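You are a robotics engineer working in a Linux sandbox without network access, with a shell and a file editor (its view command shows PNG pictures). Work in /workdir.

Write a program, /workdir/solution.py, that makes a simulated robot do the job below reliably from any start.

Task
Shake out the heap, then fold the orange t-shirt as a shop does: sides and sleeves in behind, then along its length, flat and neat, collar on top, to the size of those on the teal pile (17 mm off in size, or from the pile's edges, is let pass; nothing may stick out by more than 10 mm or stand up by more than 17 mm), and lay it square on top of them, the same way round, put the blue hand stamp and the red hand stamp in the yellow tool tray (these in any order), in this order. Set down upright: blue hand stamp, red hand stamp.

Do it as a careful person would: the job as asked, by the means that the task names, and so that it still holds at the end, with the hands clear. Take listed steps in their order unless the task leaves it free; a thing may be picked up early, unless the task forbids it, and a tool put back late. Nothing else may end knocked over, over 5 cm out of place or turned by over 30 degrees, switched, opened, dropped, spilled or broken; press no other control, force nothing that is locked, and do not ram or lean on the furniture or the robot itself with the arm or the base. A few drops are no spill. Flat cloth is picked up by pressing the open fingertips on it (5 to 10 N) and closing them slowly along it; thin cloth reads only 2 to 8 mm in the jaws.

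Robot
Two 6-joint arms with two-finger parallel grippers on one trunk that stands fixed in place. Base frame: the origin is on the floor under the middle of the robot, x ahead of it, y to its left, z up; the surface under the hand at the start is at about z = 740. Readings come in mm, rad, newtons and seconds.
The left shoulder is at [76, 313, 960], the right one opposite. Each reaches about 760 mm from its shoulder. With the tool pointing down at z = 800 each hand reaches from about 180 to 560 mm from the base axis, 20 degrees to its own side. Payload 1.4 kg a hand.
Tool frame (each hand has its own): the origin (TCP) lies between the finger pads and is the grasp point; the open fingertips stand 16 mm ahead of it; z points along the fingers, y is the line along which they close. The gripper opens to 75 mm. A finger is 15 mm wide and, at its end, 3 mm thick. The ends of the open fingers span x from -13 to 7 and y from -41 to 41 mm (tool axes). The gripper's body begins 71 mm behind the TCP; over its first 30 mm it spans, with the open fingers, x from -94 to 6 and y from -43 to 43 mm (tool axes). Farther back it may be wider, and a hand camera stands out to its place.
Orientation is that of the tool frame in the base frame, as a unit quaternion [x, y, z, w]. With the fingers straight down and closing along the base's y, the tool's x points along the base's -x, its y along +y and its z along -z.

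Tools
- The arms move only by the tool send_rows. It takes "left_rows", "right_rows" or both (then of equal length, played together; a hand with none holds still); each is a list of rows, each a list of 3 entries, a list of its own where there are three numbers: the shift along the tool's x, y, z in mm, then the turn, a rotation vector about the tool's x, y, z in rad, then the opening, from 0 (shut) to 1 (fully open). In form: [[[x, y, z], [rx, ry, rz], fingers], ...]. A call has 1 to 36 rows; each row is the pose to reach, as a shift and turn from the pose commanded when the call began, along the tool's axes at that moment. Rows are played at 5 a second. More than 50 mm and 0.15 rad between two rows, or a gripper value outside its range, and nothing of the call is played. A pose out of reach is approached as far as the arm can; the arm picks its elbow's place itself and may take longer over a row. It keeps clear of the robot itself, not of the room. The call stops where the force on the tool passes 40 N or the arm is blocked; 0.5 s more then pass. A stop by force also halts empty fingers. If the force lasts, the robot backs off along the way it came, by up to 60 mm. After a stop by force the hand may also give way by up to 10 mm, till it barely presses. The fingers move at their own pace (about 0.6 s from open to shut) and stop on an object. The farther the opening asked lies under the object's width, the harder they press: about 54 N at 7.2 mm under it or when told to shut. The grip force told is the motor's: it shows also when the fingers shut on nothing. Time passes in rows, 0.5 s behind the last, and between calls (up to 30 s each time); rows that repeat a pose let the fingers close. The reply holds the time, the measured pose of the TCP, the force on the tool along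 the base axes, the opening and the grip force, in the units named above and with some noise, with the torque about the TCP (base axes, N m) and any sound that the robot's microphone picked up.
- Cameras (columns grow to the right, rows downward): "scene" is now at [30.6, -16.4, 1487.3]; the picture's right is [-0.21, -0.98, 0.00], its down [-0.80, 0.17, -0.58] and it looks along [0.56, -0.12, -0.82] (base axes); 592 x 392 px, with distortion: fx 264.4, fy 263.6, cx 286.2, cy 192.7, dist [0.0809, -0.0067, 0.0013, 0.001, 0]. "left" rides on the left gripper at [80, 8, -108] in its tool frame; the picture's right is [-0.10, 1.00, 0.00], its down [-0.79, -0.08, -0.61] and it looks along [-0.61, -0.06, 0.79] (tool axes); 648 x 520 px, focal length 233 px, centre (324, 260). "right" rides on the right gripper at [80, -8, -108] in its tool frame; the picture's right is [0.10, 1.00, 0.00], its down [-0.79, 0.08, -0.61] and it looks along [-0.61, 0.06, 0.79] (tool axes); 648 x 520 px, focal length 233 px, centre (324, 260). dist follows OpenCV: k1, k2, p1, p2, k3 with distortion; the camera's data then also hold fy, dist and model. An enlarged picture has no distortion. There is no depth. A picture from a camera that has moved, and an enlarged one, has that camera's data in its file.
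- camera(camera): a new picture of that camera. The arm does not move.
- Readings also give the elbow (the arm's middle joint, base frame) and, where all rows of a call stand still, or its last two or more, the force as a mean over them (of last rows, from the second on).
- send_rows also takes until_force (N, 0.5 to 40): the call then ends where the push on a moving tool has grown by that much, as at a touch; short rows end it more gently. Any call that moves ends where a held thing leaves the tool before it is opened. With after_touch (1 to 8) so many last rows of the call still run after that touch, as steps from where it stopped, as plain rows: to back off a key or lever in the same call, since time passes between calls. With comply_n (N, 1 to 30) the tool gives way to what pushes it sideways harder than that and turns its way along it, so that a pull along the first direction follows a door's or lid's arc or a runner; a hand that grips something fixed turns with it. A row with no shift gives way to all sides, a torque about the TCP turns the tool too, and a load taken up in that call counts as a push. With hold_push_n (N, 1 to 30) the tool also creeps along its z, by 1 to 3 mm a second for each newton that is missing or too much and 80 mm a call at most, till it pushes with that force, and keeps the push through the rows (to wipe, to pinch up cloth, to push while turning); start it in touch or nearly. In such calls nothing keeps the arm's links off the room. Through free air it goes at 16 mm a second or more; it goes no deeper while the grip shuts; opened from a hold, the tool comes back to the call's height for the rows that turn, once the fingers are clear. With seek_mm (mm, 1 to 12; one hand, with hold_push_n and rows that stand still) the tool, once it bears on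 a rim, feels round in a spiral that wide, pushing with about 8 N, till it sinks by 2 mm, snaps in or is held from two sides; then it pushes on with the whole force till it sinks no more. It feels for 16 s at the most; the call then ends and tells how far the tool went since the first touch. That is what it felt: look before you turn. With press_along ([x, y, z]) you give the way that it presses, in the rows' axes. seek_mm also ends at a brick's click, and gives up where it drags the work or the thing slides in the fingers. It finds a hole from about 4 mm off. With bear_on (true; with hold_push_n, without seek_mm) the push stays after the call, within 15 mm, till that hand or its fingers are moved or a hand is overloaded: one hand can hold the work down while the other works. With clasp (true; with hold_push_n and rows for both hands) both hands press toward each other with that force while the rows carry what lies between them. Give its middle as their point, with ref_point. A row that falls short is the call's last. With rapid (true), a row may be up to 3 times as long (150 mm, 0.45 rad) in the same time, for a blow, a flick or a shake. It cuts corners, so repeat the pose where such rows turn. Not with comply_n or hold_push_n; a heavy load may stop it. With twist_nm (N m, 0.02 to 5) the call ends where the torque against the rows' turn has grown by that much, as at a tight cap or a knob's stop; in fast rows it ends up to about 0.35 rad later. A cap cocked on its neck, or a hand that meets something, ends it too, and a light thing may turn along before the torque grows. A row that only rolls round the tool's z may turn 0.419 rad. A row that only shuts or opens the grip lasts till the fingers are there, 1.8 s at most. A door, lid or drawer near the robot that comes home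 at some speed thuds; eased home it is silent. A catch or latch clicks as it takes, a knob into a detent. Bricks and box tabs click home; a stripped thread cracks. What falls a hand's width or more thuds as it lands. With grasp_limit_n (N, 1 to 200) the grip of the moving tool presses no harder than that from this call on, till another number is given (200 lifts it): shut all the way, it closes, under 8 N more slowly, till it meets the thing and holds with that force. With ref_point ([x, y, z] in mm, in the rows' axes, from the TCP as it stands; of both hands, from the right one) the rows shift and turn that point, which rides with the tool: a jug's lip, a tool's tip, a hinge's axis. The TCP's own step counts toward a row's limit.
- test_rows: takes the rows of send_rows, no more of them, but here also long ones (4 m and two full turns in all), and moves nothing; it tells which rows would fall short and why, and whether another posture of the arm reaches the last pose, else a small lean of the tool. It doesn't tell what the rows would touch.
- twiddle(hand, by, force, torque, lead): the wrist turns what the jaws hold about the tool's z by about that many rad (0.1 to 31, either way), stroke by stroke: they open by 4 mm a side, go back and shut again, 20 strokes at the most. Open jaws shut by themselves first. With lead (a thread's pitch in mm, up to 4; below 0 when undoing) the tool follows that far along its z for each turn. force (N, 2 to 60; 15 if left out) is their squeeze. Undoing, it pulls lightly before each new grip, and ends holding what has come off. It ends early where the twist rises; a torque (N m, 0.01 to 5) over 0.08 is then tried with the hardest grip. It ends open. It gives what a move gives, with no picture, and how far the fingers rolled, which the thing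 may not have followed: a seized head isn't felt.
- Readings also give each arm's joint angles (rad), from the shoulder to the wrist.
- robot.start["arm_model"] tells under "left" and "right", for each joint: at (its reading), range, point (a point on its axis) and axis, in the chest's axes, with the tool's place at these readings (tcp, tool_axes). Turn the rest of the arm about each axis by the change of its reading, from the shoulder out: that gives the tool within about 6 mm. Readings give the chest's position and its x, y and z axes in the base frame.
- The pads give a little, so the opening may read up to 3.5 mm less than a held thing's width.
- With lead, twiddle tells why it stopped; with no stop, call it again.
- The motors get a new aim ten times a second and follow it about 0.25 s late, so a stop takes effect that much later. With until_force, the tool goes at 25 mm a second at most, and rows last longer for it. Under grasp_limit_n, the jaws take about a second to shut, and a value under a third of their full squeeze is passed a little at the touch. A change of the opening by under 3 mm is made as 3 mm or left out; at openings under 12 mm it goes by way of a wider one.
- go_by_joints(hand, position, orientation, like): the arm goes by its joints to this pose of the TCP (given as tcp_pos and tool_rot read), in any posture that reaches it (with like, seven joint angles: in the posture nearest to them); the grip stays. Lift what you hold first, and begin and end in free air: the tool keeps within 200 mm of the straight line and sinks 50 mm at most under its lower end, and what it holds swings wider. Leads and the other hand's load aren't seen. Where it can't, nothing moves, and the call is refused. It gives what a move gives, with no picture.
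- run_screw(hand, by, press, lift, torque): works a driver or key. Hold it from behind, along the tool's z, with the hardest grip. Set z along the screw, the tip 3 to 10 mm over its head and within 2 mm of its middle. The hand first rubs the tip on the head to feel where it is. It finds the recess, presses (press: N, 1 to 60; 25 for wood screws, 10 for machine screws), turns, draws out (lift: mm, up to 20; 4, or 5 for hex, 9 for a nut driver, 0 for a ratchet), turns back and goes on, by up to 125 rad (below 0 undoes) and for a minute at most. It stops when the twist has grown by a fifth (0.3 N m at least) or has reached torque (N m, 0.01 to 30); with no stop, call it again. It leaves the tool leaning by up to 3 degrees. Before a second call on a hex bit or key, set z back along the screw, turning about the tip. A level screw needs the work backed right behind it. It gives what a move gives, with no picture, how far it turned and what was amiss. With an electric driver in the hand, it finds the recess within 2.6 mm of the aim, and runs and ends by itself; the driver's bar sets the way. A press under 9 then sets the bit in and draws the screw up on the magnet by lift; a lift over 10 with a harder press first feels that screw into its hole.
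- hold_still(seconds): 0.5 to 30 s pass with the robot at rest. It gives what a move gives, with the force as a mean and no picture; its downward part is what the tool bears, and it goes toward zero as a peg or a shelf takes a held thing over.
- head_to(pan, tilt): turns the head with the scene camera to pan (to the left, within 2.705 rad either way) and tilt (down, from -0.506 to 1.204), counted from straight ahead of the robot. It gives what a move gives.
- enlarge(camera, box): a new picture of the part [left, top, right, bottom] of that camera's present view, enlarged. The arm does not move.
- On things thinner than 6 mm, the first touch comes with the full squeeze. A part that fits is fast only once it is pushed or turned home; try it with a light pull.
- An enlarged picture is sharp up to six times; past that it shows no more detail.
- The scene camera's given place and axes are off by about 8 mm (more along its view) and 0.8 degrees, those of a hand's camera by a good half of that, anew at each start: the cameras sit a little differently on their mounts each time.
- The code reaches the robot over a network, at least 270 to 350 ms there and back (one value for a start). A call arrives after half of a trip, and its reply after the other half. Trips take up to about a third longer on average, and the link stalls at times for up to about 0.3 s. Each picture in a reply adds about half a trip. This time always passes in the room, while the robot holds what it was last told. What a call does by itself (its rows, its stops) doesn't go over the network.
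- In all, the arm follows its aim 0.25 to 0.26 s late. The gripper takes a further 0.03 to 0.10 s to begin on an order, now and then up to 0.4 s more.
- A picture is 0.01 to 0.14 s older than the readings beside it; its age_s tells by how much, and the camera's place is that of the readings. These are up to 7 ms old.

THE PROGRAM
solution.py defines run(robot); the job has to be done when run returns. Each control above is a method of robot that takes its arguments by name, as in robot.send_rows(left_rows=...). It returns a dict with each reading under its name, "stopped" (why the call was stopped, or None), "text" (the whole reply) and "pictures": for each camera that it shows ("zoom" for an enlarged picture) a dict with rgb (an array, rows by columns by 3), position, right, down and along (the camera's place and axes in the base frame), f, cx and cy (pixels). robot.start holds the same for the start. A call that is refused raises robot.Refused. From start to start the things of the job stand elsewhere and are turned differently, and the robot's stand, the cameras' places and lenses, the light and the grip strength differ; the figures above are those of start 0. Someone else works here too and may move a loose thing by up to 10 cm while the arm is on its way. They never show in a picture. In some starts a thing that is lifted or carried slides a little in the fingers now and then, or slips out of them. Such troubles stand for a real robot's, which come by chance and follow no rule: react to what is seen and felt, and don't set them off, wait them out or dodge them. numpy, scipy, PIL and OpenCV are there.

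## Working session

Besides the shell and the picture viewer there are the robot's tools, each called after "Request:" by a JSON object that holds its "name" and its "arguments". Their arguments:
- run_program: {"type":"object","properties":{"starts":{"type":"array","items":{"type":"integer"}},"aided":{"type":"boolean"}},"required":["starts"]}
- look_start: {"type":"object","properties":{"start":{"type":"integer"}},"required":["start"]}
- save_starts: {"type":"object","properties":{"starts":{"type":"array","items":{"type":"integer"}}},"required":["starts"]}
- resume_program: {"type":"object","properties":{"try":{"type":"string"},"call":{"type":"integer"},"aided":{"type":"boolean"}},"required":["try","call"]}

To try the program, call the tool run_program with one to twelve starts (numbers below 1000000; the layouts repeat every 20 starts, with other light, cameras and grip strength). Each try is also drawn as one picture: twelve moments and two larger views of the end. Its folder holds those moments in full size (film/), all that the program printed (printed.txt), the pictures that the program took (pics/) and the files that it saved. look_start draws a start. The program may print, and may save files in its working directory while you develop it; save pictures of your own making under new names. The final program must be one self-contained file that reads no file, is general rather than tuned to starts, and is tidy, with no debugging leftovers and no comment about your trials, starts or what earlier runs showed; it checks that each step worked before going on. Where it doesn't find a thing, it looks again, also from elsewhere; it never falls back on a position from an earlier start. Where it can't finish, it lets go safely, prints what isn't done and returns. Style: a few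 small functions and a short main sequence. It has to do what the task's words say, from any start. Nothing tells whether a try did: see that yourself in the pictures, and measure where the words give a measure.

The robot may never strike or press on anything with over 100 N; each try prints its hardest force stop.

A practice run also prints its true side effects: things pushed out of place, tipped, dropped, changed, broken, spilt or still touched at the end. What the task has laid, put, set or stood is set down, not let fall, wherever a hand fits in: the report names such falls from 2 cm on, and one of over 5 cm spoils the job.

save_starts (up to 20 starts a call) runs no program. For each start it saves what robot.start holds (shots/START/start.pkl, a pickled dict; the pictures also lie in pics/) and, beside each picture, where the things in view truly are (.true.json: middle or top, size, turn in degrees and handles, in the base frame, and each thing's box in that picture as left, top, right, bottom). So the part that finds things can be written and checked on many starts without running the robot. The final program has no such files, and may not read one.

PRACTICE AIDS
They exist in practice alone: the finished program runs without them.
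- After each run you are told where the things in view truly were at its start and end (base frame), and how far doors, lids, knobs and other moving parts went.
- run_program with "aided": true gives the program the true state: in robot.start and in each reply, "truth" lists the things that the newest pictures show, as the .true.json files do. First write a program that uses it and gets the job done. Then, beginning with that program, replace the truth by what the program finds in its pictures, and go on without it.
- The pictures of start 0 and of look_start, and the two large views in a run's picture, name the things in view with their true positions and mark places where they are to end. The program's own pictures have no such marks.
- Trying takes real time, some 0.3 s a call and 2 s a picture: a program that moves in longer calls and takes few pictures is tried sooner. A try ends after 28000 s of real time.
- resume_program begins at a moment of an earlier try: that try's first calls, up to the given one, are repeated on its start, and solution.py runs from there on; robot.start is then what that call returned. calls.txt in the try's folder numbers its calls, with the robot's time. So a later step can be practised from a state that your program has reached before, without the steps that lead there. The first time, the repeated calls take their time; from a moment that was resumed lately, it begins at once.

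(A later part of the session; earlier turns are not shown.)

```bash
cd /workdir; cat src/c_shake.py
```

```text
# ---------------------------------------------------------------- handling cloth

# A kind of pinch: the jaws' opening, the least gap that means a catch, the heights of the cloth's edge, the press in N,
# how far (rad) the outer finger dips, whether the hand camera can guide it, what the cloth lies on and where to look.
Pinch = namedtuple("Pinch", "gap least heights force dip guided floor area", defaults=(TABLE, WORK_AREA))
AT_EDGE = Pinch(38, 1.2, (CLOTH,), 8, 0.14, True)
AT_SHOULDERS = Pinch(66, 2.9, (CLOTH + 5,), 4, 0.1, True)
AT_PACK = Pinch(56, 4.0, (CLOTH + 12,), 8, 0.16, False)
ANYWHERE = Pinch(56, 1.2, (CLOTH + 10,), 8, 0.0, False, TABLE, WHOLE_TABLE)
OTHER_DIPS = (0, -0.1, 0.11, -0.19)


def press_and_close(rig, view, hand, spot, level, kind):
    """Presses the open fingertips on the spot, guided by the hand's camera where it can see, and closes them slowly."""
    steep = rig.aim[hand].turn.apply(unit(CAMERA - TIP))[2]

    def miss(trust):
        if kind.guided and trust and steep > 0.27:
            shift, differ = shift_seen(rig, hand, view, spot)
            if differ > 0.25:
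                raise Mishap("the cloth is not where it was seen")
            rig.offset[hand][:2] += trust * shift
        return vec(spot - rig.place(hand)[:2], 0)

    sink, rise, error = pressing(hand, vec(spot, level), rig.aim[hand].turn, kind.force), [], miss(steep > 0.6)
    touch = vec(rig.goal(hand)[:2], level)
    for trust in (1, 0.7, 0.6):
        touch += error * (0.8 if rise else 1)
        rig.move(*rise, {hand: Goal(touch + (0, 0, 24))}, {hand: Goal(touch + (0, 0, 9))},
                 {hand: Goal(touch + sink), "step": 5}, REST)
        rig.offset[hand][2] = np.clip(rig.reading(hand)[0][2] - level, -14, 14)
        error = miss(trust)
        touch = vec((rig.goal(hand) - sink)[:2], level)
        if np.linalg.norm(error) < 6 or not kind.guided:
            break
        rise = [{hand: Goal(touch + (0, 0, 28))}]
    for _ in range(3):
        with contextlib.suppress(Mishap):
            closing = [{hand: Goal(touch + sink - (0, 0, 1 - gap / 30), gap=gap)} for gap in np.arange(rig.gap(hand) - 7, 12, -7)]
            rig.move({hand: Goal(touch + sink), "step": 5}, *closing, {hand: Goal(gap=0)}, REST, {hand: Goal(touch)})
            note("pinched", hand, "miss", error[:2], "z", rig.place(hand)[2], "gap", rig.gap(hand), "offset", rig.offset[hand], "view", steep, "knack", rig.misses[hand])  #dbg
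            return
        sink = 0.7 * sink


def hovering(rig, hand, spot, line, turn, kind):
    """The hand's goal just over a spot, with another dip for each pinch that it has missed, and the height of touch."""
    jaw = unit(turn.apply([0, 1, 0])[:2])
    turn = leaning(-OTHER_DIPS[rig.misses[hand] % len(OTHER_DIPS)] * jaw * np.sign(jaw @ line)) * turn
    level = kind.floor + 1 + max(turn.apply([x, y, 0])[2] for x in (-5, 5) for y in (-kind.gap / 2, kind.gap / 2))
    return Goal(vec(spot, level + 26), turn, kind.gap), level


def pinch_with(rig, view, hand, spot, line, turn, kind):
    """One hand's pinch; where it catches too little, it tries once more, farther in."""
    for again in (False, True):
        goal, level = hovering(rig, hand, spot - 6 * again * line, line, turn, kind)
        if again:
            rig.move({hand: Goal(gap=kind.gap)}, rig.shifted(vec(0, 0, 40), [hand], rows=2), {hand: goal}, REST)
        press_and_close(rig, view, hand, goal.place[:2], level, kind)
        if (0.8 if again else 1) * kind.least < rig.gap(hand) < 20:
            return
        rig.misses[hand] += int(rig.gap(hand) < 1.2)
    raise Mishap(f"the {hand} hand did not get hold of the cloth")


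def pinch(rig, choose, kind=AT_EDGE, turns=None):
    """Pinches the cloth up at the {hand: (spot, line toward its edge)} that choose(view) gives; looks anew after misses."""
    for _ in range(3):
        view = look(rig, heights=kind.heights, area=kind.area)
        spots = choose(view)
        chosen = turns or pinch_turns(rig, spots, kind.dip)
        goals = {hand: hovering(rig, hand, *spots[hand], chosen[hand], kind)[0] for hand in spots}
        draw(view, "pinch", [spot for spot, _ in spots.values()]); tell()  #dbg
        try:
            for hand in spots:
                rig.offset[hand][2] = 0
                rig.catch_up(hand)
            rig.move({hand: goal._replace(place=np.maximum(goal.place, (300, -999, 0)) + (0, SIDE[hand] * 60, 120)) for hand, goal in goals.items()},
                     {hand: Goal(goal.place + (0, 0, 64)) for hand, goal in goals.items()}, goals, REST)
            for hand in spots:
                pinch_with(rig, view, hand, *spots[hand], chosen[hand], kind)
            return
        except Mishap as mishap:
            print("Mishap in pinch:", mishap)  #dbg
            let_go(rig, spots)
    raise Mishap("the cloth could not be pinched up")


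def holding(rig):
    return [hand for hand in SIDE if rig.aim[hand].gap == 0 and rig.gap(hand) > 0.5]


def check_hold(rig, hands=SIDE):
    if not set(hands) <= set(holding(rig)):
        raise Mishap("the cloth slipped from the fingers")


def let_go(rig, hands=SIDE):
    """Opens the hands where they are, lifts them off and parks them; arms that hinder each other first move apart."""
    for _ in range(3):
        with contextlib.suppress(Mishap):
            return rig.move({hand: Goal(gap=max(36, rig.aim[hand].gap)) for hand in hands}, REST, rig.shifted(vec(0, 0, 40), hands, rows=2),
                            {hand: Goal(vec(rig.goal(hand)[:2], max(900, rig.goal(hand)[2] + 40))) for hand in hands},
                            {hand: parked(hand) for hand in hands})
        for hand in hands:
            with contextlib.suppress(Mishap):
                rig.move(rig.shifted(vec(0, SIDE[hand] * 60, 10), [hand], rows=3))
    raise Mishap("the hands cannot get clear")


# ---------------------------------------------------------------- shaking out

def pair(x, y, z, width, turn=0.0, toe=None, **pace):
    """Both hands, so far apart about a middle, on a line that is turned from the y axis."""
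    half = vec(leftward(along(turn)) * width / 2, 0)
    return {**{hand: Goal(vec(x, y, z) + side * half, None if toe is None else down(turn / 2 - side * toe))
               for hand, side in SIDE.items()}, **pace}


def left_turned(leg, turn):
    return {**leg, "left": Goal(leg["left"].place, turn)}


def shake(rig, x, y, z, width):
    rig.move(*[pair(x + swing, y, z, width, step=140) for swing in (60, -60, 60, -60, 60, -60, 0)], {"rows": 3}, rapid=True)
    check_hold(rig)


def hang(rig, x, y, z, width, widest):
    """Lifts the held cloth clear, draws it taut and shakes it; gives the distance between the hands."""
    apart = rig.goal("left") - rig.goal("right")
    turn, start = bearing(apart) - np.pi / 2, np.linalg.norm(apart)
    rig.move(rig.shifted(vec(0, 0, 70), rows=3), pair(400, y + 30 * abs(turn), 1000, min(start, width), 0.55 * turn, 0.3),
             pair(x, y, z, width, toe=0.25))
    check_hold(rig)
    while width < widest:
        width += 30
        rig.move(pair(x, y, z, width), REST)
        pull = sum(side * (rig.goal(hand) - rig.place(hand))[1] for hand, side in SIDE.items())
        if pull > 17:
            width -= pull - 10
            break
    shake(rig, x, y, z, width)
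    return width


def lay_down(rig, y, width):
    """Draws the hanging cloth down flat, its lower edge farthest from the robot and in the head camera's sight."""
    rig.move(pair(620, y, 1140, width), pair(545, y, 1030, width, step=140), pair(340, y, 845, width, step=100),
             left_turned(pair(270, y, 770, width, toe=0.7), down(-0.7, (0, -0.4))), rapid=True)


def put_down(rig, y):
    """After a mishap: lays cloth that still hangs from a hand on the table, and parks the hands."""
    if any(rig.place(hand)[2] > 880 for hand in holding(rig)):
        y -= 110 * sum(SIDE[hand] for hand in holding(rig))
        with contextlib.suppress(Mishap):
            rig.move({hand: Goal(vec(np.maximum(rig.goal(hand)[:2], (330, -999)), 1100)) for hand in SIDE}, pair(400, y, 1170, 300, toe=0.25))
            lay_down(rig, y, 300)
    let_go(rig)


def outermost(view, directions):
    """For {hand: direction} the spots just inside the outline's farthest point in that direction that the hand reaches."""
    def within_reach(hand):
        return view.edge[(np.linalg.norm(view.edge - SHOULDER[hand][:2], axis=1) < 645) & (view.edge[:, 0] > 205)]

    return {hand: (farthest(within_reach(hand), view.middle, out, 999) - 11 * out, out) for hand, out in directions.items()}


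def heap_ends(view):
    apart = np.linalg.norm(view.edge[:, None] - view.edge[None], axis=-1)
    ends = sorted(view.edge[list(np.unravel_index(apart.argmax(), apart.shape))], key=lambda end: -end @ vec(0.3, 1))
    return outermost(view, {hand: side * unit(ends[0] - ends[1]) for hand, side in SIDE.items()})


def sleeve_tips(view):
    return outermost(view, {hand: unit(vec(-0.2, side)) for hand, side in SIDE.items()})


def hem_corners(view):
    hem = find_hem(view)
    if not hem:
        raise Mishap("the hem does not lie free")
    across = unit(hem[0] - hem[1])
    return {hand: (corner - 9 * side * across - 9 * hem[2], unit(side * across + 0.3 * hem[2]))
            for (hand, side), corner in zip(SIDE.items(), hem)}


def fetch(rig, y, pile):
    """The nearer hand takes the cloth by its middle, wherever it lies, and lays it out across the lane."""
    def middle(view):
        return view.xy.reshape(-1, 2)[ndimage.distance_transform_edt(view.shape).argmax()]

    spot = middle(look(rig, area=WHOLE_TABLE))
    hand, side = ("left", 1) if spot[1] > 0 else ("right", -1)
    on_pile = (np.abs(pile.local(spot) - (PACK[0] / 2, 0)) < np.add(PACK, 50) / 2).all()
    kind = ANYWHERE._replace(floor=PILE_TOP, heights=(PILE_TOP + 15,)) if on_pile else ANYWHERE
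    pinch(rig, lambda view: {hand: (middle(view), leftward(outward(hand, spot)))}, kind)
    rig.move(rig.shifted(vec(0, 0, 70), [hand], rows=3), {hand: Goal(vec(max(spot[0], 330), spot[1], 1170), down())},
             *[{hand: Goal(vec(380, y + side * v, z))} for v, z in ((-130, 1170), (-110, 1050), (110, 775))])
    let_go(rig)


def turn_round(rig):
    """Lays the held edge down along x and takes it again with the hands exchanged."""
    def turned(y, z, turn):
        return left_turned(pair(440, y, z, 290, turn, 0.3), down(-0.5 * turn, (0, -0.5)))

    def ends(view):
        outs = {hand: unit(vec(side, 0.7)) for hand, side in SIDE.items()}
        return {hand: (farthest(view.edge, left_at[hand], out, 70) - 12 * out, out) for hand, out in outs.items()}

    rig.move(rig.shifted(vec(30, 0, 70), rows=3), pair(420, -130, 1120, 340, 0.0, 0.3), {"rows": 3}, turned(-160, 1080, 0.8),
             turned(-170, 940, 1.2), turned(-95, 830, 1.5), turned(-10, 775, 1.57), turned(0, 760, 1.57))
    left_at = {"left": rig.place("right")[:2], "right": rig.place("left")[:2]}
    let_go(rig)
    pinch(rig, ends)


def open_up(rig, y, turned):
    """Shakes the held shirt and lays it down, from hold to hold, till it lies on its face with the hem free."""
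    tucked = 0
    for _ in range(9):
        lay_down(rig, y, hang(rig, 400, y, 1170, 340, 460))
        view = look(rig)
        draw(view, "laid"); tell()  #dbg
        hem = find_hem(view)
        if hem and not turned and lettering_up(view):
            turn_round(rig)
            turned = True
        elif hem and stitched(view, *hem):
            return let_go(rig)
        elif hem and tucked < 2:
            tucked += 1
        else:
            hand = "left" if farthest(view.edge, view.middle, vec(1, 0), 999)[1] > y else "right"
            let_go(rig, [hand])
            pinch(rig, lambda view: outermost(view, {hand: unit(vec(1, 0.4 * SIDE[hand]))}))
            tucked, turned = 0, False
    raise Mishap("the shirt does not come open")


def lay_flat(rig, lane):
    """Takes the shirt up by its hem and swings it down, collar first, till it lies open; gives its frame, None if face up."""
    def over(u, z, **pace):
        return pair(*lane.at(u, 0), z, 300, lane.angle, **pace)

    pinch(rig, hem_corners)
    hang(rig, 340, lane.at(170, 0)[1], 1250, 240, 300)
    lane = lane.moved(-np.mean([rig.offset[hand][0] for hand in SIDE]), 0)
    for attempt in range(3):
        if attempt:
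            rig.move(over(380, 830), over(200, 1100), over(100, 1250))
            shake(rig, *lane.at(100, 0), 1250, 300)
        rig.move(over(170, 1240), {"rows": 2}, over(-20, 1200, step=100), over(95, 1060, step=110),
                 over(380, 810, step=110), over(418, 758), rapid=True)
        check_hold(rig)
        view = look(rig)
        frame = lane.fitted(view.edge, np.arange(220, 361, 20))
        width = np.median(np.diff(frame.span(view.edge, 1, np.arange(220, 361, 20))))
        length = frame.span(view.edge, 0, vec(-40, 0, 40))[:, 1].max()
        reach = frame.local(view.edge)[:, 1]
        draw(view, "flat", [frame.at(0, 0), frame.at(436, 0), rig.place("left"), rig.place("right")]); tell(); note("flat", frame.origin, frame.angle, "lane", lane.origin, lane.angle, "width", width, "length", length, "sleeves", reach.max(), reach.min(), "area", view.area(view.shape), "white", view.area(white_print(view)))  #dbg
        if view.area(white_print(view)) > 800:
            return None
        if 305 < width < 345 and length > 400 and min(reach.max(), -reach.min()) > (175 if attempt else 195):
            let_go(rig)
            return frame
    raise Mishap("the shirt does not lie flat")


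def lane_beside(pile):
    """The frame in which the shirt is to lie flat: its sleeves between pile and table's edge, its hem within reach."""
    y = np.clip(pile.at(PACK[0] / 2, 0)[1] - 375, -140, -45)
    angle = min(0.3, np.arctan2(-15 - y, 316))
    return Frame(vec(250, y - 104 * np.sin(angle)), angle)


def shake_out(rig, lane):
    """Takes the held shirt to lying flat on its face in the lane; gives its frame."""
    for turned in (False, True):
        if turned:
            let_go(rig)
            pinch(rig, sleeve_tips)
            turn_round(rig)
        open_up(rig, lane.at(104, 0)[1] - 15, turned)
        frame = lay_flat(rig, lane)
        if frame:
            return frame
    raise Mishap("the shirt keeps lying face up")
```

```bash
cd /workdir; cat src/d_fold.py
```

```text
# ---------------------------------------------------------------- folding

def turn_over(rig, hand, end):
    """Carries the pinched edge over to the end, so that the cloth behind it rolls over, and lets go of it there."""
    spot, turn = rig.place(hand)[:2], rig.wish[hand]
    inward, rise = unit(end - spot), min(80, 0.5 * np.linalg.norm(end - spot))
    arc = [{hand: Goal(vec(spot + (end - spot) * (1 - np.cos(angle)) / 2,
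                           743 + rise * np.sin(angle) + 12 * angle / np.pi + 8 * (angle < 1.6)),
                       leaning(-0.5 * inward * angle / np.pi) * turn), "step": 35} for angle in np.pi * np.arange(1, 7) / 6]
    rig.move(*arc, REST)
    note("turned", hand, spot, "to", end, "miss", rig.place(hand) - vec(end, 755))  #dbg
    check_hold(rig, [hand])
    last = rig.goal(hand)
    rig.move({hand: Goal(gap=28)}, {hand: Goal(last + vec(20 * inward, 6)), "rows": 3},
             {hand: Goal(last + vec(20 * inward, 110), turn)}, {hand: parked(hand)})


def fold_sleeve(rig, frame, hand):
    """Turns one sleeve, and the side below it, over onto the back, along a line that slants in toward the hem."""
    side = SIDE[hand]
    out = side * frame.axes[1]
    pinch(rig, lambda view: {hand: (farthest(view.edge, frame.at(104, side * 220), unit(out - 0.25 * frame.axes[0]), 90) - 12 * out, out)})
    spot, normal = rig.place(hand)[:2], unit(out + 0.085 * frame.axes[0])
    note("sleeve", hand, frame.local(spot))  #dbg
    turn_over(rig, hand, spot - 2 * normal * ((spot - frame.at(94, side * 102)) @ normal))


def fold_corner(rig, frame, hand):
    """Turns a corner of the hem in, if it has not followed its sleeve."""
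    side = SIDE[hand]
    out, near = side * frame.axes[1], frame.at(400, side * 130)
    view = look(rig, heights=AT_SHOULDERS.heights)
    hem = np.median(frame.span(view.edge, 0, vec(-20, 0, 20))[:, 1])
    note("corner", hand, frame.local(farthest(view.edge, near, out, 90)), hem); draw(view, "corner")  #dbg
    if side * frame.local(farthest(view.edge, near, out, 90))[1] > 116:
        pinch(rig, lambda view: {hand: (farthest(view.edge, near, out, 90) - 11 * out, out)})
        turn_over(rig, hand, frame.at(hem - 12, side * (88 - np.linalg.norm(rig.place(hand)[:2] - frame.at(hem, side * 88)))))


def fold_sides(rig, frame):
    """Turns in both sleeves and sides; gives the strip's frame."""
    for hand in SIDE:
        fold_sleeve(rig, frame, hand)
        fold_corner(rig, frame, hand)
    view = look(rig, heights=AT_SHOULDERS.heights)
    frame = frame.fitted(view.edge, np.arange(60, 341, 20))
    sides = frame.span(view.edge, 1, np.arange(50, 391, 20))
    draw(view, "strip", [frame.at(0, 0), frame.at(436, 0)]); tell(); note("strip", frame.origin, frame.angle, "\n", sides.T.round(0)); zoom(rig, "z_strip", frame.at(220, 0), 250)  #dbg
    if np.abs(sides).max() > 125:
        raise Mishap("a side of the shirt did not stay folded in")
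    return frame


def shoulder_turn(hand, angle, tip, lean=0.5):
    """Jaws that close along the shirt and lean in from its sides, so that the two hands have room."""
    yaw = angle - np.pi / 2 if hand == "left" else min(angle, 0.15) + np.pi / 2
    return down(yaw, lean * along(yaw) + tip * along(angle))


def at_shoulders(frame, u, z, tip, left_lean=0.5, **pace):
    return {"left": Goal(frame.at(u, 75, z), shoulder_turn("left", frame.angle, tip, left_lean)),
            "right": Goal(frame.at(u, -75, z), shoulder_turn("right", frame.angle, tip)), **pace}


def smooth_and_leave(rig, sweep):
    """Opens the jaws a little, strokes the pinched ridge out along {hand: sweep} and parks the hands."""
    rig.move({hand: Goal(gap=26) for hand in SIDE}, {**{hand: Goal(rig.goal(hand) + vec(sweep[hand], 0)) for hand in SIDE}, "rows": 4},
             {hand: Goal(rig.goal(hand) + vec(1.1 * sweep[hand], 0) + (0, side * 26, 140)) for hand, side in SIDE.items()},
             {hand: parked(hand) for hand in SIDE})


def fold_length(rig, frame):
    """Lifts the strip by its shoulders, which draws the hem nearer, and lays the collar half over on the hem half.

    Gives the pack's frame and the place of the hem under it.
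    """
    def shoulders(view):
        nonlocal frame
        frame = frame.fitted(view.edge, np.arange(60, 341, 20))
        return {hand: (frame.at(39, side * 72), -frame.axes[0]) for hand, side in SIDE.items()}

    pinch(rig, shoulders, AT_SHOULDERS, {hand: shoulder_turn(hand, frame.angle, AT_SHOULDERS.dip) for hand in SIDE})
    rig.move(*[at_shoulders(frame, *stage) for stage in ((45, 790, 0.1), (30, 870, 0.15, 0.7), (-25, 910, 0.1, 1.0))], REST)
    check_hold(rig)
    view = look(rig, heights=AT_SHOULDERS.heights)
    hem = np.median(frame.span(view.edge, 0, np.arange(-30, 31, 15))[:, 1])
    drift = frame.span(view.edge, 1, hem - vec(30, 45, 60)).mean()
    draw(view, "raised", [frame.at(hem, drift)]); tell(); note("raised hem", hem, "drift", drift); zoom(rig, "z_raised", frame.at(130, 0), 200)  #dbg
    frame, end = frame.moved(0, 0, drift / hem), hem - 8
    end = hem + VARIANT["end"]  #dbg
    rig.move(at_shoulders(frame, -10, 900, 0.1))
    rig.move(*[at_shoulders(frame, *stage, step=140) for stage in ((end - 140, 900, 0), (end - 45, 840, -0.3), (end, 776, -0.55))],
             REST, rapid=True)
    check_hold(rig)
    note("fold end", end, [(frame.local(rig.place(hand)[:2]), round(rig.place(hand)[2])) for hand in SIDE]); zoom(rig, "z_over", frame.at(hem - 80, 0), 160)  #dbg
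    smooth_and_leave(rig, dict.fromkeys(SIDE, 50 * frame.axes[0]))
    return frame.moved(end + 55, 0, np.pi), frame.at(hem, 0)


# ---------------------------------------------------------------- laying it on the pile

def find_pile(rig):
    """The frame of the pile's top shirt, whose collar points away from the robot."""
    view = look(rig, "teal", PILE_LAYERS, STOCK_AREA)
    frame = Frame(view.middle + (PACK[0] / 2, 0), np.pi).fitted(view.edge, np.arange(50, 191, 10))
    frame = frame.moved(-7, 3, 0.015)       # the lower shirt shows at two of the top one's edges
    draw(view, "pile", [frame.at(0, 0), frame.at(229, 0)], [view.edge]); note("pile", frame.at(114.5, 0), frame.angle - np.pi, truth("teal") and (truth("teal")["centre"], truth("teal")["yaw"]))  #dbg
    return frame


def measure_pack(view, frame):
    """The frame of the folded shirt that lies about there, and its length and width."""
    frame = frame.fitted(view.edge, np.arange(70, 191, 10))
    length = np.median(frame.span(view.edge, 0, np.arange(-60, 61, 15))[:, 1])
    draw(view, "pack", [frame.at(0, 0), frame.at(length, 0)], [view.edge], k=1.5); note("pack", frame.origin, frame.angle, "length", length, frame.span(view.edge, 0, np.arange(-70, 71, 14)).T.round(0), "\n", frame.span(view.edge, 1, np.arange(40, 191, 15)).T.round(0))  #dbg
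    return frame, length, np.median(np.diff(frame.span(view.edge, 1, np.arange(70, 191, 10))))


def holding_pack(frame, u, z, tip=0.0, **pace):
    """Both hands on the sides of the pack, whose collar points away from the robot."""
    angle = frame.angle - np.pi
    return {**{hand: Goal(frame.at(u, -side * 73, z), down(angle, tip * along(angle) - 0.2 * side * leftward(along(angle))))
               for hand, side in SIDE.items()}, **pace}


def lift_pack(rig, frame, hem):
    """Pinches all layers just inside the hem and lifts the pack; gives its length and width and where it is held."""
    length = width = grip = None

    def sides(view):
        nonlocal frame, length, width, grip
        frame, length, width = measure_pack(view, frame)
        grip = np.clip(frame.local(hem)[0] + 22, 55, 105)
        note("grip", grip, "hem at", frame.local(hem))  #dbg
        left, right = np.median(frame.span(view.edge, 1, grip + vec(-10, 0, 10)), 0)
        return {"left": (frame.at(grip, left + 21), -frame.axes[1]), "right": (frame.at(grip, right - 21), frame.axes[1])}

    pinch(rig, sides, AT_PACK)
    rig.move(*[holding_pack(frame, u, z) for u, z in ((grip + 4, 790), (grip + 30, 850), (170, 915), (200, 970), (150, 1030))])
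    check_hold(rig)
    return length, width, grip


def off_square(rig, pile, length, width):
    """How the pack lies off the pile, by its fold and its left side: along, across and turned."""
    view = look(rig, heights=(PILE_TOP + 5, PILE_TOP + 26), area=around(pile.at(PACK[0] / 2, 0), 180))
    us, vs = np.arange(130, 191, 6), np.arange(-50, 51, 10)
    side, fold = pile.span(view.edge, 1, us)[:, 0], pile.span(view.edge, 0, vs)[:, 1]
    turned = (stats.theilslopes(side, us)[0] - 2 * stats.theilslopes(fold, vs)[0]) / 3
    draw(view, "land", [pile.at(u, v) for u in (0, 229) for v in (-94, 94)] + [rig.place(h) for h in SIDE], [view.edge], k=2); tell(); note("land:", np.median(fold) - (PACK[0] + length) / 2, np.median(side) + width / 2, "turned", turned, "side", side.round(0), "fold", fold.round(0), [(pile.local(rig.place(hand)[:2]), round(rig.place(hand)[2])) for hand in SIDE])  #dbg
    return np.median(fold) - (PACK[0] + length) / 2, np.median(side) + width / 2, turned


def lay_on_pile(rig, pile, length, width, grip):
    """Sets the fold down at the pile's near edge, lays the pack over till it lies square, and draws it taut into place."""
    hanging = length - grip
    path = [(PACK[0] + 8 - (hanging - 4) * np.sin(angle), PILE_TOP + 8 + hanging * np.cos(angle), tip)
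            for angle, tip in ((0, -0.15), (0.45, 0.05), (0.95, 0.25), (1.5, 0.3))]
    frame = pile
    rig.move(holding_pack(frame, 140, 1030, step=35), holding_pack(frame, 215, path[0][1] + 60))
    for attempt in range(3):
        rig.move(holding_pack(frame, path[0][0], path[0][1] + 25, path[0][2]), REST)
        rig.move(*[holding_pack(frame, *stage, step=25) for stage in path], REST)
        check_hold(rig)
        u, v, turned = off_square(rig, pile, length, width)
        if attempt == 2 or max(-u, abs(v), 120 * abs(turned)) < 7 + 2 * attempt:
            break
        rig.move(*[holding_pack(frame, *stage, step=30) for stage in path[-2::-1]])
        frame = frame.moved(max(0, 5 - u), -0.9 * v, -0.8 * np.clip(turned, -0.15, 0.15), 160)
    for _ in range(2):
        if u > 3:
            frame = frame.moved(-min(u, 20), -0.4 * v)
            rig.move(holding_pack(frame, *path[-1], rows=3), REST)
            u, v, _ = off_square(rig, pile, length, width)
    smooth_and_leave(rig, {hand: -24 * side * pile.axes[1] for hand, side in SIDE.items()})


def check_on_pile(rig, pile):
    view = look(rig, heights=(PILE_TOP + 5, PILE_TOP + 26), area=around(pile.at(PACK[0] / 2, 0), 180))
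    points = pile.local(view.edge)
    draw(view, "final", [pile.at(u, v) for u in (0, 229) for v in (-94, 94)], [view.edge], k=2); tell(); note("final", points.min(0), points.max(0), pile.span(view.edge, 0, np.arange(-70, 71, 14)).T.round(0), "\n", pile.span(view.edge, 1, np.arange(40, 191, 15)).T.round(0)); zoom(rig, "z_final", pile.at(115, 0), 150, 790)  #dbg
    if np.abs(vec(points.min(0), points.max(0)) - (0, -PACK[1] / 2, PACK[0], PACK[1] / 2)).max() > 40:
        raise Mishap("the shirt does not lie square on the pile")
```

```bash
cd /workdir; cat src/e_stamps.py src/f_main.py src/dev.py exp/e6.py build.py
```

```text
# ---------------------------------------------------------------- the stamps

CROSSWISE = 1.6     # the roll at which the hand reaches farthest and its camera stays high


def stamp_turn(spot, lean, roll):
    out = outward("left", spot)
    return down(bearing(out) + roll, lean * out)


def lean_for(spots, roll):
    """How far the left hand has to lean to reach stamps at all these spots."""
    turns = [reachable("left", vec(spot, KNOB + 20), stamp_turn(spot, 0, roll), 0.06) for spot in spots]
    return max(np.arccos(min(1, -turn.apply([0, 0, 1])[2])) for turn in turns)


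def on_knob(spot, grip, above=0.0):
    """The left hand, with its grip's lean and roll, so far above the knob of a stamp that stands at the spot."""
    turn = stamp_turn(spot, *grip)
    return Goal(vec(spot, KNOB + above) + turn.apply([0, 0, TIP[2]]), turn)


def come_down(rig, goal, lag, start=24):
    """Brings the left hand to the goal from straight above, so that it lags alike each time; gives that lag."""
    rig.move({"left": goal._replace(place=goal.place + lag + (0, 0, start)), "step": 30}, {"left": Goal(goal.place + lag), "step": 9}, REST)
    return np.clip(rig.goal("left") - rig.place("left"), -13, 13)


def see_stamp(rig, colour, near):
    """Where the hand camera sees the stamp, and the points of other things that stand round it."""
    close = Map(hand_picture(rig, "left"), around(near, 150), HANDLE)
    handle = close.thing(colour)
    if close.area(handle) < 100:
        raise Mishap(f"the {colour} stamp is not under the hand")
    others = np.any([close.mask(other) for other in COLOURS if other not in (colour, "orange")], 0) & close.seen
    others = ndimage.binary_opening(others & ~ndimage.binary_dilation(handle, iterations=4), np.ones((4, 4)))
    draw(close, "stamp", [close.xy[handle].mean(0), rig.place("left")], k=2); note("stamp", colour, near, close.xy[handle].mean(0) - near, close.area(handle), "hand", rig.place("left"), (truth(colour) or {}).get("centre"))  #dbg
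    return close.xy[handle].mean(0), close.xy[others]


def free_roll(spot, others):
    """A roll, best crosswise to the arm, at which the open fingers come down round the stamp clear of other things."""
    def crowding(roll):
        u, v = Frame(spot, bearing(outward("left", spot)) + roll).local(others).T
        return (np.hypot(u, np.maximum(np.abs(v) - 30, 0)) < 15).sum() + 8 * abs(roll - CROSSWISE)

    return min(CROSSWISE - 0.4 * np.arange(8), key=crowding)


def take_stamp(rig, colour, spot, target):
    """Follows the stamp with the hand camera, feels for its height and grips its knob; gives its place and the grip."""
    rig.offset["left"][:], roll, lag = 0, CROSSWISE, np.zeros(3)
    rig.catch_up("left")
    rig.move({"left": on_knob(spot, (lean_for([spot, target], roll), roll), 130)._replace(gap=60)})
    for _ in range(4):
        grip = lean_for([spot, target], roll), roll
        lag = come_down(rig, on_knob(spot, grip, 48), lag)
        last, (spot, others) = spot, see_stamp(rig, colour, spot)
        roll = min(roll, free_roll(spot, others))
        if np.linalg.norm(spot - last) < 15 and roll == grip[1]:
            break
    beside = vec((on_knob(spot, grip).place + lag)[:2], MAT + 2 + 30 * abs(stamp_turn(spot, *grip).apply([0, 1, 0])[2]))
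    rig.move({"left": Goal(beside + (0, 0, 60))}, {"left": Goal(beside + (0, 0, 12)), "step": 16},
             {"left": Goal(beside + pressing("left", beside, stamp_turn(spot, *grip), 5)), "step": 5}, REST)
    rig.offset["left"][2] = np.clip(rig.reading("left")[0][2] - beside[2], -14, 14)
    note("felt", rig.offset["left"][2], "grip", grip)  #dbg
    for slack in (4, 5, 6, 8):
        lag = 0.25 * lag + 0.75 * come_down(rig, on_knob(spot, grip), lag)
        spot = see_stamp(rig, colour, spot)[0]
        note("closing", on_knob(spot, grip).place - rig.place("left"))  #dbg
        if np.abs(on_knob(spot, grip).place - rig.place("left")).max() < slack:
            break
    else:
        raise Mishap(f"the hand does not get round the {colour} stamp")
    rig.move({"left": Goal(gap=34)}, {"left": Goal(gap=0)}, {"rows": 2})
    note("gripped", rig.gap("left"))  #dbg
    if not 12 < rig.gap("left") < 26:
        raise Mishap(f"the hand did not close on the {colour} stamp")
    return spot, grip


def fit_tray(picture, near):
    """The frame, with u along its length, in which the tray's outline best covers the yellow at its foot and rim."""
    foot, rim = (Map(picture, around(near, 240), z) for z in (MAT, TRAY_RIM))
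    vote = ((2 * (foot.thing("yellow") & rim.thing("yellow")) - 1) * (foot.seen & rim.seen)).astype(np.float32)
    cells, best = (np.moveaxis(np.indices((145, 145)), 0, -1) - 72) * Map.CELL, (0, None)
    for angle in np.arange(-1.5, 1.6, 0.06):
        inside = (np.abs(Frame(0, angle).local(cells)) < np.divide(TRAY, 2) - 3).all(-1)
        _, score, _, (column, row) = cv2.minMaxLoc(cv2.matchTemplate(vote, inside.astype(np.float32), cv2.TM_CCORR))
        best = max(best, (score / inside.sum(), Frame(rim.xy[row + 72, column + 72], angle)), key=lambda found: found[0])
    note("tray", best[1] and (best[1].origin, best[1].angle), "score", best[0], (truth("tool tray") or {}).get("centre"))  #dbg
    if best[0] < 0.08:
        raise Mishap("the tray is not where it was seen")
    return best[1]


def find_tray(rig):
    view = look(rig, "yellow", (MAT, TRAY_RIM), STOCK_AREA)
    return fit_tray(view.picture, view.middle)


def find_stamp(rig, colour):
    return look(rig, colour, (HANDLE,), STOCK_AREA, 150).middle


def carry_stamp(rig, grip, spot, above):
    """Lifts the held stamp so far above the mat and carries it over the spot."""
    high = on_knob(spot, grip, above).place + np.clip(rig.goal("left") - rig.place("left"), -13, 13) * (1, 1, 0)
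    rig.move({"left": Goal(vec(rig.goal("left")[:2], high[2] + 8)), "rows": 3}, REST)
    high[2] += np.clip(rig.goal("left") - rig.place("left"), -13, 13)[2]
    rig.move({"left": Goal(high, stamp_turn(spot, *grip)), "step": 30}, REST)
    if rig.gap("left") < 8:
        raise Mishap("the stamp slipped from the fingers")


def stand_stamp(rig, grip, spot, standing, height):
    """Lowers the held stamp from that height till it stands at the spot, opens the hand and parks it."""
    lag = come_down(rig, on_knob(spot, grip, standing + 14), rig.goal("left") - rig.place("left"), height - 14)
    come_down(rig, on_knob(spot, grip, standing - 4), lag * (0.7, 0.7, 1), 16)
    note("stood at", rig.place("left") - on_knob(spot, grip, standing).place)  #dbg
    rig.move({"left": Goal(gap=44)}, {"rows": 2}, rig.shifted(vec(0, 0, 70), ["left"], rows=3),
             rig.shifted(vec(0, 0, 150), ["left"]), {"left": parked("left")})


def in_tray(tray, spot):
    return (np.abs(tray.local(spot)) < np.divide(TRAY, 2) - 10).all()


def put_stamp(rig, colour, other, u):
    """Stands one stamp in the tray, at u along it, carrying it higher where the other one is in the way."""
    target, neighbour = find_tray(rig).at(u, 0), find_stamp(rig, other)
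    spot, grip = take_stamp(rig, colour, find_stamp(rig, colour), target)
    held = rig.place("left")[2] - on_knob(spot, grip).place[2]
    height = 56 if np.linalg.norm(np.linspace(spot, target, 30) - neighbour, axis=1).min() < 38 else 38
    standing = held + TRAY_FLOOR - MAT
    try:
        for _ in range(3):
            carry_stamp(rig, grip, target, standing + height)
            last, target = target, fit_tray(hand_picture(rig, "left"), target).at(u, 0)
            if np.linalg.norm(target - last) < 20:
                break
        stand_stamp(rig, grip, target, standing, height)
    except Mishap:
        if "left" in holding(rig):
            carry_stamp(rig, grip, spot, held + height)
            stand_stamp(rig, grip, spot, held, height)
        raise
    note("stamp now", find_tray(rig).local(find_stamp(rig, colour)))  #dbg
    if not in_tray(find_tray(rig), find_stamp(rig, colour)):
        raise Mishap(f"the {colour} stamp does not stand in the tray")


# ---------------------------------------------------------------- the job

def fold_and_stack(rig, lane):
    frame = shake_out(rig, lane)
    keep(frame=frame)  #dbg
    frame = fold_sides(rig, frame)
    keep(frame=frame); EXTRA(rig, "strip", frame)  #dbg
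    frame, hem = fold_length(rig, frame)
    pile = find_pile(rig)
    keep(frame=frame, pile=pile, hem=hem); zoom(rig, "z_pack", frame.at(115, 0), 150); tell(); EXTRA(rig, "pack", frame)  #dbg
    lay_on_pile(rig, pile, *lift_pack(rig, frame, hem))
    check_on_pile(rig, pile)
    EXTRA(rig, "final", pile)  #dbg


def do_shirt(rig):
    """Does the shirt; after a mishap it is put down, taken up anew and shaken out again."""
    pile = find_pile(rig)
    lane = lane_beside(pile)
    y = lane.at(104, 0)[1]
    keep(pile=pile, lane=lane)  #dbg
    for attempt in range(5):
        try:
            try:
                if look(rig, area=WHOLE_TABLE).middle[1] > y + 170:
                    raise Mishap("the shirt lies outside the lane")
                pinch(rig, sleeve_tips if attempt else heap_ends)
            except Mishap:
                fetch(rig, y, pile)
                pinch(rig, heap_ends)
            return fold_and_stack(rig, lane)
        except Mishap as mishap:
            print("Starting the shirt again:", mishap)
            put_down(rig, y)
    raise Mishap("the shirt is not folded and on the pile")


def do_stamp(rig, colour, other, u):
    for _ in range(3):
        try:
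            return put_stamp(rig, colour, other, u)
        except Mishap as mishap:
            print("Starting the stamp again:", mishap)
            let_go(rig, ["left"])
    raise Mishap(f"the {colour} stamp does not stand in the tray")


def run(robot):
    rig = Rig(robot)
    calibrate(rig)
    note("VARIANT", VARIANT, truth("teal") and layout())  #dbg
    for step, *arguments in ((do_shirt,), (do_stamp, "red", "blue", 18), (do_stamp, "blue", "red", -42)):
        try:
            step(rig, *arguments)
        except Mishap as mishap:
            print("Not done:", mishap)


# ======== development aids
import time as _time, pickle as _pickle, traceback as _tb
np.set_printoptions(precision=1, suppress=True, linewidth=220)
CAP = globals().get('CAP', [1e9]); VARIANT = globals().get('VARIANT', {}); EXTRA = globals().get('EXTRA', lambda *a: None)
_lines, _log, _truth, _rigs, _keep = [], [], {}, {}, {}
def layout():
    c = truth('teal')['centre'][:2]; P = [(311,330),(318,314),(322,345),(325,346),(316,239),(337,397),(323,333),(321,343),(321,344),(313,332),(330,329),(311,311),(323,328),(322,321),(326,373),(328,289),(319,312),(334,369),(324,314),(319,343)]
    return int(np.argmin(np.linalg.norm(np.array(P) - c, axis=1)))
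def ticket(batch):
    import os
    for i in range(99):
        try: os.mkdir(f'/tmp/ticket_{batch}_{i}'); note('TICKET', i, os.getcwd()); return i
        except FileExistsError: pass
def keep(**frames): _keep.update({k: (f.origin, f.angle) if isinstance(f, Frame) else f for k, f in frames.items()})
def resumed(robot, folder, n):
    saved = _pickle.load(open(f'/workdir/runs/{folder}/rig.pkl', 'rb')); rig = Rig(robot); state, kept = _pickle.loads(saved[n]); robot.n = n
    vars(rig).update(state); rig.aim = {h: Goal(*g) for h, g in rig.aim.items()}; rig.scene = saved['scene']; _keep.update(kept)
    return rig, {k: Frame(*v) if isinstance(v, tuple) else v for k, v in kept.items()}
def zoom(rig, name, spot, reach=90, z=750):
    cv2.imwrite(f'{len(_log):03d}_{name}.png', head_picture(rig, around(spot, reach), (z, z + 20))['rgb'][..., ::-1])
def note(*a): _lines.append('      ' + ' '.join(f'{x:.2f}' if isinstance(x, (float, np.floating)) else str(x).replace('array', '') for x in a))
print = lambda *a: _lines.append('PRINT ' + ' '.join(map(str, a)))
def show(rig, hands):
    o = rig.state
    _rigs[rig.robot.n] = _pickle.dumps(({k: {h: tuple(g) for h, g in v.items()} if k == 'aim' else v for k, v in vars(rig).items() if k not in ('robot', 'state', 'scene')}, _keep))
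    if hasattr(rig, 'scene'): _rigs['scene'] = rig.scene
    for h in hands:
        _lines.append(f"        {h[0]} goal {rig.goal(h).round(0)} z {rig.aim[h].turn.apply([0,0,1]).round(1)} err {rig.reading(h)[0]-rig.aim[h].place} F {np.array(o.get(h+'_mean force', o[h+'_wrist_force']))} gap {o[h+'_finger_gap']}")
def truth(word='orange'):
    t = [t for k, t in _truth.items() if word in k]
    return t[0] if t else None
def tell():
    t = truth()
    if t: note('truth', str(t['own_corners']).replace('.0', ''), 'neck', t['neck'], 'open', t['lies_open'], 'top', t['top_z'], 'rect', str(t['corners']).replace('.0', ''))
def draw(m, name, pts=(), lines=(), k=1.0):
    rgb = cv2.remap(m.picture['rgb'], m.pixel, None, cv2.INTER_LINEAR); rgb[~m.seen] //= 2
    im = cv2.resize(rgb[::-1, ::-1, ::-1], None, fx=k, fy=k, interpolation=cv2.INTER_CUBIC); H, W = rgb.shape[:2]
    def px(q): i, j = (np.asarray(q)[:2] - m.origin) / m.CELL; return (int((W - 0.5 - j) * k), int((H - 0.5 - i) * k))
    for l in lines: cv2.polylines(im, [np.array([px(q) for q in l])], False, (255, 255, 0), 1)
    for q in pts: cv2.circle(im, px(q), 2, (255, 0, 0), -1)
    cv2.imwrite(f'{len(_log):03d}_{name}.png', im)
class _Logged:
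    def __init__(s, robot): s.robot, s.start, s.Refused, s.n = robot, robot.start, robot.Refused, 0; s.keep(s.start)
    def keep(s, o):
        seen = {}
        for t in o.get('truth') or []: seen.setdefault(t['name'], t)
        _truth.update(seen)
    def __getattr__(s, name):
        def call(**k):
            t = _time.time(); o = getattr(s.robot, name)(**k); s.keep(o); _log.append((name, o))
            if name not in ('camera', 'enlarge'):
                s.n += 1
                _lines.append(f'[{len(_log)}|{s.n}] {name} {"push " if "hold_push_n" in k else ""}real {_time.time()-t:.0f}s t={o.get("time")} ' + str([l[:200] for l in o['text'].split('\n') if not l.startswith(('left_', 'right_', 'time', 'chest', 'head pan', 'right joints', 'left joints', 'taken', 'stops so'))] or ''))
                open('log.txt', 'w').write('\n'.join(_lines) + '\n')
                if o.get('time', 0) > CAP[0]: CAP[0] = 1e9; raise TimeoutError('cap')
            return o
        return call
_run = globals().get('experiment') or run
def run(robot):
    try: _run(_Logged(robot))
    except Exception: _lines.append(_tb.format_exc())
    finally:
        open('log.txt', 'w').write('\n'.join(_lines) + '\n'); _pickle.dump(_rigs, open('rig.pkl', 'wb')); _pickle.dump([('start', robot.start)] + _log, open('log.pkl', 'wb'))
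CAP = [450]; VARIANT = {}; main = run
def shot(rig, hand, name, box=None):
    p = rig.call('enlarge', camera=hand, box=box)['pictures']['zoom'] if box else hand_picture(rig, hand)
    cv2.imwrite(f'{len(_log):03d}_{name}.png', p['rgb'][..., ::-1])
def side_view(rig, centre, z, name, back=150):
    """right hand's camera, level, from the right"""
    rig.offset['right'][2] = 0
    yaw = min(np.pi / 2, bearing(outward('right', centre)) + 0.9)
    p = vec(centre - back * along(yaw), z)
    rig.move({'right': Goal(p + (0, -40, 110), down(yaw, 0.6 * along(yaw)), OPEN)}, {'right': Goal(p, down(yaw, 0.95 * along(yaw)))}, REST)
    shot(rig, 'right', name, [150, 150, 500, 360])
    t = truth(); note('TOP', name, t and t['top_z'])
    rig.move({'right': Goal(p + (0, -40, 130), down(yaw, 0.6 * along(yaw)))}, {'right': parked('right')})
def EXTRA(rig, stage, frame):
    with contextlib.suppress(Mishap):
        if stage == 'pack': side_view(rig, frame.at(115, 0), 785, 'side_pack')
        if stage == 'final':
            side_view(rig, frame.at(115, 0), 815, 'side_final')
            rig.move({'left': Goal(frame.at(60, 0, 930), down(frame.angle - np.pi, -0.15 * along(frame.angle - np.pi)), OPEN)}, REST)
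            shot(rig, 'left', 'peek', [174, 30, 474, 300]); park(rig, ['left'])
def experiment(robot):
    k = ticket(56); VARIANT.update(end=(-12, 0)[k % 2])
    main(robot)
"""build.py [final] [extra files]: joins src/?_*.py into solution.py"""
import sys,glob
a=sys.argv[1:]; s=''.join(open(f).read() for f in sorted(glob.glob('/workdir/src/?_*.py')))
if a[:1]==['final']: s=''.join(l for l in s.splitlines(True) if not l.rstrip().endswith('#dbg')).rstrip()+'\n'
else: s+='\n'.join(open(f).read() for f in a)+open('/workdir/src/dev.py').read()
open('/workdir/solution.py','w').write(s); compile(s,'solution.py','exec')
```

```bash
cd /workdir; ls runs | tail -30; python3 tmp/ev2.py 056 | cut -c1-260 | head -150
```

```text
054_start24
054_start26
054_start29
054_start32
054_start35
054_start38
055_start40
055_start41
055_start43
055_start44
055_start45
055_start47
055_start49
055_start50
055_start52
055_start53
055_start55
055_start59
056_start60
056_start61
056_start62
056_start63
056_start64
056_start65
056_start66
056_start69
056_start72
056_start75
056_start77
056_start79
t60 {'end': -12} 0 l2.4 r2.2 H1.00 l1.6 r3.4 H1.00 H1.00 l2.0 r3.2 FLAT@76/196s(323 451 250 -247 150837 0) l2.2 cl124 l1.8 r2.4 cr-90 STRIP@106 l4.8 r6.8 side_pack 778.00 PACK@129 l6.4 r8.4 LAND:@139 
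    !!386s@143 Starting the shirt again: the shirt does not lie as expected
     l4.4 l4.0 r6.4 TB TimeoutError: cap
t61 {'end': 0} 1 l2.0 r2.0 H1.00 l2.4 
    !!96s@41 Mishap in pinch: the cloth is not where it was seen
     l3.7 r0.0 r0.0 
    !!154s@67 Mishap in pinch: the right hand did not get hold of the cloth
     l2.7 
    !!178s@75 Mishap in pinch: the cloth is not where it was seen
     
    !!184s@77 Starting the shirt again: the cloth could not be pinched up
     l4.1 
    !!203s@85 Mishap in pinch: the cloth is not where it was seen
     l3.1 
    !!221s@93 Mishap in pinch: the cloth is not where it was seen
     l3.4 
    !!248s@101 Mishap in pinch: the cloth is not where it was seen
     r0.0 r0.0 
    !!273s@111 Mishap in pinch: the right hand did not get hold of the cloth
     r0.0 r0.0 
    !!298s@119 Mishap in pinch: the right hand did not get hold of the cloth
     r0.0 r0.0 
    !!322s@127 Mishap in pinch: the right hand did not get hold of the cloth
     
    !!326s@128 Starting the shirt again: the cloth could not be pinched up
     l3.4 
    !!346s@136 Mishap in pinch: the cloth is not where it was seen
     l5.4 
    !!368s@144 Mishap in pinch: the cloth is not where it was seen
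     l3.7 
    !!386s@152 Mishap in pinch: the cloth is not where it was seen
     r0.0 r0.0 
    !!411s@162 Mishap in pinch: the right hand did not get hold of the cloth
     r0.0 r0.0 
    !!434s@170 Mishap in pinch: the right hand did not get hold of the cloth
     r0.0 TB TB TimeoutError: cap
t62 {'end': 0} 2 l2.0 r2.0 H1.00 l3.2 
    !!93s@39 Mishap in pinch: the cloth is not where it was seen
     l2.6 
    !!116s@47 Mishap in pinch: the cloth is not where it was seen
     l2.6 r6.7 H1.00 H1.00 l2.3 r1.7 FLAT@84/204s(325 456 246 -249 155571 0) l2.0 cl87 r2.9 cr-105 STRIP@103 l2.9 l6.7 r4.6 side_pack 781.00 PACK@134 l9.6 r6.7 LAND:@144 LAND:@148 FINAL@150 side_final 846.00 GRIPPED@168 STOOD@173 TB TimeoutError: cap
t63 {'end': -12} 3 l2.0 r1.6 H1.00 l2.0 r2.8 H1.00 H1.00 l2.0 r2.4 FLAT@70/165s(322 451 245 -239 149247 0) l2.4 cl86 r2.4 cr-93 STRIP@89 l4.0 r6.4 side_pack 782.00 PACK@116 l8.0 r4.0 STOP@125(left tool) r4.8 LAND:@130 LAND:@134 
    !!327s@136 Starting the shirt again: the shirt does not lie as expected
     l8.0 l3.2 r0.0 r0.0 
    !!389s@162 Mishap in pinch: the right hand did not get hold of the cloth
     l3.6 r0.0 r0.0 
    !!440s@184 Mishap in pinch: the right hand did not get hold of the cloth
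     TB TB TimeoutError: cap
t64 {'end': -12} 4 l1.6 r2.0 H1.00 l2.0 STOP@47(force) r0.0 r0.0 
    !!119s@56 Mishap in pinch: the right hand did not get hold of the cloth
     l2.0 OOR@69(r he other arm 26.0) OOR@70(r he other arm 31.0) 
    !!151s@70 Mishap in pinch: a place is out of the arm's reach
     OOR@71(r he other arm 17.0) OOR@72(r he other arm 26.0) OOR@77(l he other arm 22.0) OOR@78(l he other arm 13.0) 
    !!168s@78 Mishap in pinch: a place is out of the arm's reach
     OOR@79(r he other arm 7.0) OOR@80(r he other arm 39.0) 
    !!178s@83 Starting the shirt again: the cloth could not be pinched up
     l3.5 
    !!200s@94 Mishap in pinch: the cloth is not where it was seen
     CATCH@96 l3.1 
    !!226s@103 Mishap in pinch: the cloth is not where it was seen
     l3.5 
    !!251s@112 Mishap in pinch: the cloth is not where it was seen
     r0.0 r0.0 
    !!284s@122 Mishap in pinch: the right hand did not get hold of the cloth
     r0.8 r0.8 
    !!308s@130 Mishap in pinch: the right hand did not get hold of the cloth
     r2.3 l3.1 r0.0 r0.0 
    !!371s@150 Mishap in pinch: the right hand did not get hold of the cloth
     
    !!376s@151 Starting the shirt again: the cloth lies out of reach
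     l8.6 OOR@160(l he other arm 10.0) OOR@161(l he other arm 33.0) 
    !!397s@161 Starting the shirt again: a place is out of the arm's reach
     CATCH@164 OOR@167(l he shoulder) 10.0) OOR@168(l he shoulder) 13.0) 
    !!416s@168 Mishap in pinch: a place is out of the arm's reach
     OOR@171(l he shoulder) 11.0) OOR@172(l he shoulder) 10.0) OOR@173(l he shoulder) 10.0) 
    !!428s@173 Mishap in pinch: a place is out of the arm's reach
     OOR@176(l he shoulder) 12.0) OOR@177(l he shoulder) 11.0) 
    !!438s@177 Mishap in pinch: a place is out of the arm's reach
     TB TB TimeoutError: cap
t65 {'end': -12} 5 l2.1 r1.8 H1.00 l2.1 r2.3 H1.00 H1.00 l0.0 l3.0 r2.3 FLAT@77/170s(320 450 198 -249 145959 0) l3.2 cl155 l2.1 r2.3 cr-121 r0.0 r0.0 
    !!273s@118 Mishap in pinch: the right hand did not get hold of the cloth
     
    !!278s@119 Starting the shirt again: the cloth lies out of reach
     l3.5 r3.2 H0.68 r0.0 r0.0 
    !!366s@159 Mishap in pinch: the right hand did not get hold of the cloth
     r0.0 r0.9 
    !!391s@167 Mishap in pinch: the right hand did not get hold of the cloth
     r0.0 r0.0 
    !!418s@175 Mishap in pinch: the right hand did not get hold of the cloth
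     
    !!422s@176 Starting the shirt again: the cloth could not be pinched up
     l3.9 TB TimeoutError: cap
t66 {'end': 0} 6 l2.2 r2.5 H1.00 l2.8 r4.5 H1.00 H1.00 l2.2 r2.5 STOP@66(force) 
    !!153s@66 Starting the shirt again: a move was stopped in row 14 (right hand): the force o
     CATCH@67 l1.7 r2.5 H1.00 H1.00 CATCH@87 l0.0 l2.2 r2.2 FLAT@109/250s(322 439 210 -246 146139 0) l3.4 cl151 l2.8 r3.1 cr-114 STRIP@141 l0.0 l0.0 
    !!356s@157 Mishap in pinch: the left hand did not get hold of the cloth
     l0.0 l0.0 
    !!390s@171 Mishap in pinch: the left hand did not get hold of the cloth
     l0.0 l0.0 
    !!420s@183 Mishap in pinch: the left hand did not get hold of the cloth
     
    !!426s@184 Starting the shirt again: the cloth could not be pinched up
     l3.1 TB TimeoutError: cap
t69 {'end': -12} 9 l1.6 r2.3 H1.00 H1.00 l0.0 l2.7 r2.0 FLAT@53/118s(320 435 227 -200 141120 0) l3.1 cl142 l2.7 r2.3 cr-137 r2.0 STRIP@91 l2.7 l3.9 r4.3 side_pack 782.00 PACK@127 l5.1 r3.5 r4.7 LAND:@140 LAND:@144 LAND:@148 LAND:@150 LAND:@152 FINAL@154 side_f
t72 {'end': -12} 12 l1.3 r2.2 H1.00 H1.00 l2.2 r2.3 FLAT@45/99s(327 454 227 -236 149877 0) l3.1 cl135 l2.2 r2.3 cr-89 STRIP@73 l4.5 r4.3 side_pack 779.00 PACK@100 l5.2 r7.7 LAND:@110 
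    !!272s@114 Starting the shirt again: the shirt does not lie as expected
     l8.1 l5.6 r2.5 H0.90 r2.2 H0.71 r2.3 H0.92 l3.8 TB TimeoutError: cap
t75 {'end': 0} 15 l1.7 r2.3 H1.00 l2.0 r1.4 H1.00 H1.00 l2.0 r2.6 FLAT@75/169s(321 459 204 -201 145199 3327) l3.2 r2.9 l0.0 OOR@100(l he other arm 5.0) OOR@101(l he other arm 33.0) 
    !!238s@101 Mishap in pinch: a place is out of the arm's reach
     OOR@102(r he other arm 17.0) OOR@103(r he other arm 26.0) l0.0 l0.0 
    !!274s@114 Mishap in pinch: the left hand did not get hold of the cloth
     l1.4 r2.9 H1.00 H1.00 l2.6 r2.3 FLAT@151/366s(326 469 219 -215 152268 0) l2.6 cl147 l2.3 r4.1 cr-164 TB TimeoutError: cap
t77 {'end': 0} 17 l2.2 r1.9 H1.00 l1.9 r3.7 H1.00 H1.00 l1.9 r2.6 FLAT@70/154s(318 452 239 -249 149841 0) l3.0 cl102 r2.2 cr-146 r2.6 STRIP@99 l3.0 r4.1 side_pack 781.00 PACK@123 l8.1 r7.0 LAND:@133 LAND:@137 LAND:@141 FINAL@143 side_final 843.00 GRIPPED@161 S
t79 {'end': 0} 19 l0.0 l1.4 r2.2 H1.00 l2.2 r2.9 H1.00 H1.00 l2.6 r2.2 FLAT@78/172s(320 439 210 -221 142650 3555) l3.1 r2.9 STOP@95(force) 
    !!219s@95 Mishap in pinch: a move was stopped in row 3 (left hand): the force on the tool 
     l0.0 l0.0 
    !!253s@108 Mishap in pinch: the left hand did not get hold of the cloth
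     l0.0 l0.0 
    !!283s@117 Mishap in pinch: the left hand did not get hold of the cloth
     
    !!288s@118 Starting the shirt again: the cloth could not be pinched up
     OOR@128(l robot's body 4.0) OOR@129(l robot's body 16.0) OOR@131(l robot's body 5.0) OOR@132(l robot's body 8.0) OOR@133(l robot's body 15.0) OOR@134(l robot's body 3.0) OOR@135(l robot's body 7.0) OOR@136(l robot's body 11.0) OOR@137(l robot's body 4.0) 
    !!321s@144 Mishap in pinch: a place is out of the arm's reach
     l2.9 r2.9 H0.77 r2.4 H1.00 H1.00 l2.4 r2.2 FLAT@202/443s(319 444 246 -202 144893 3426) TB TimeoutError: cap
```

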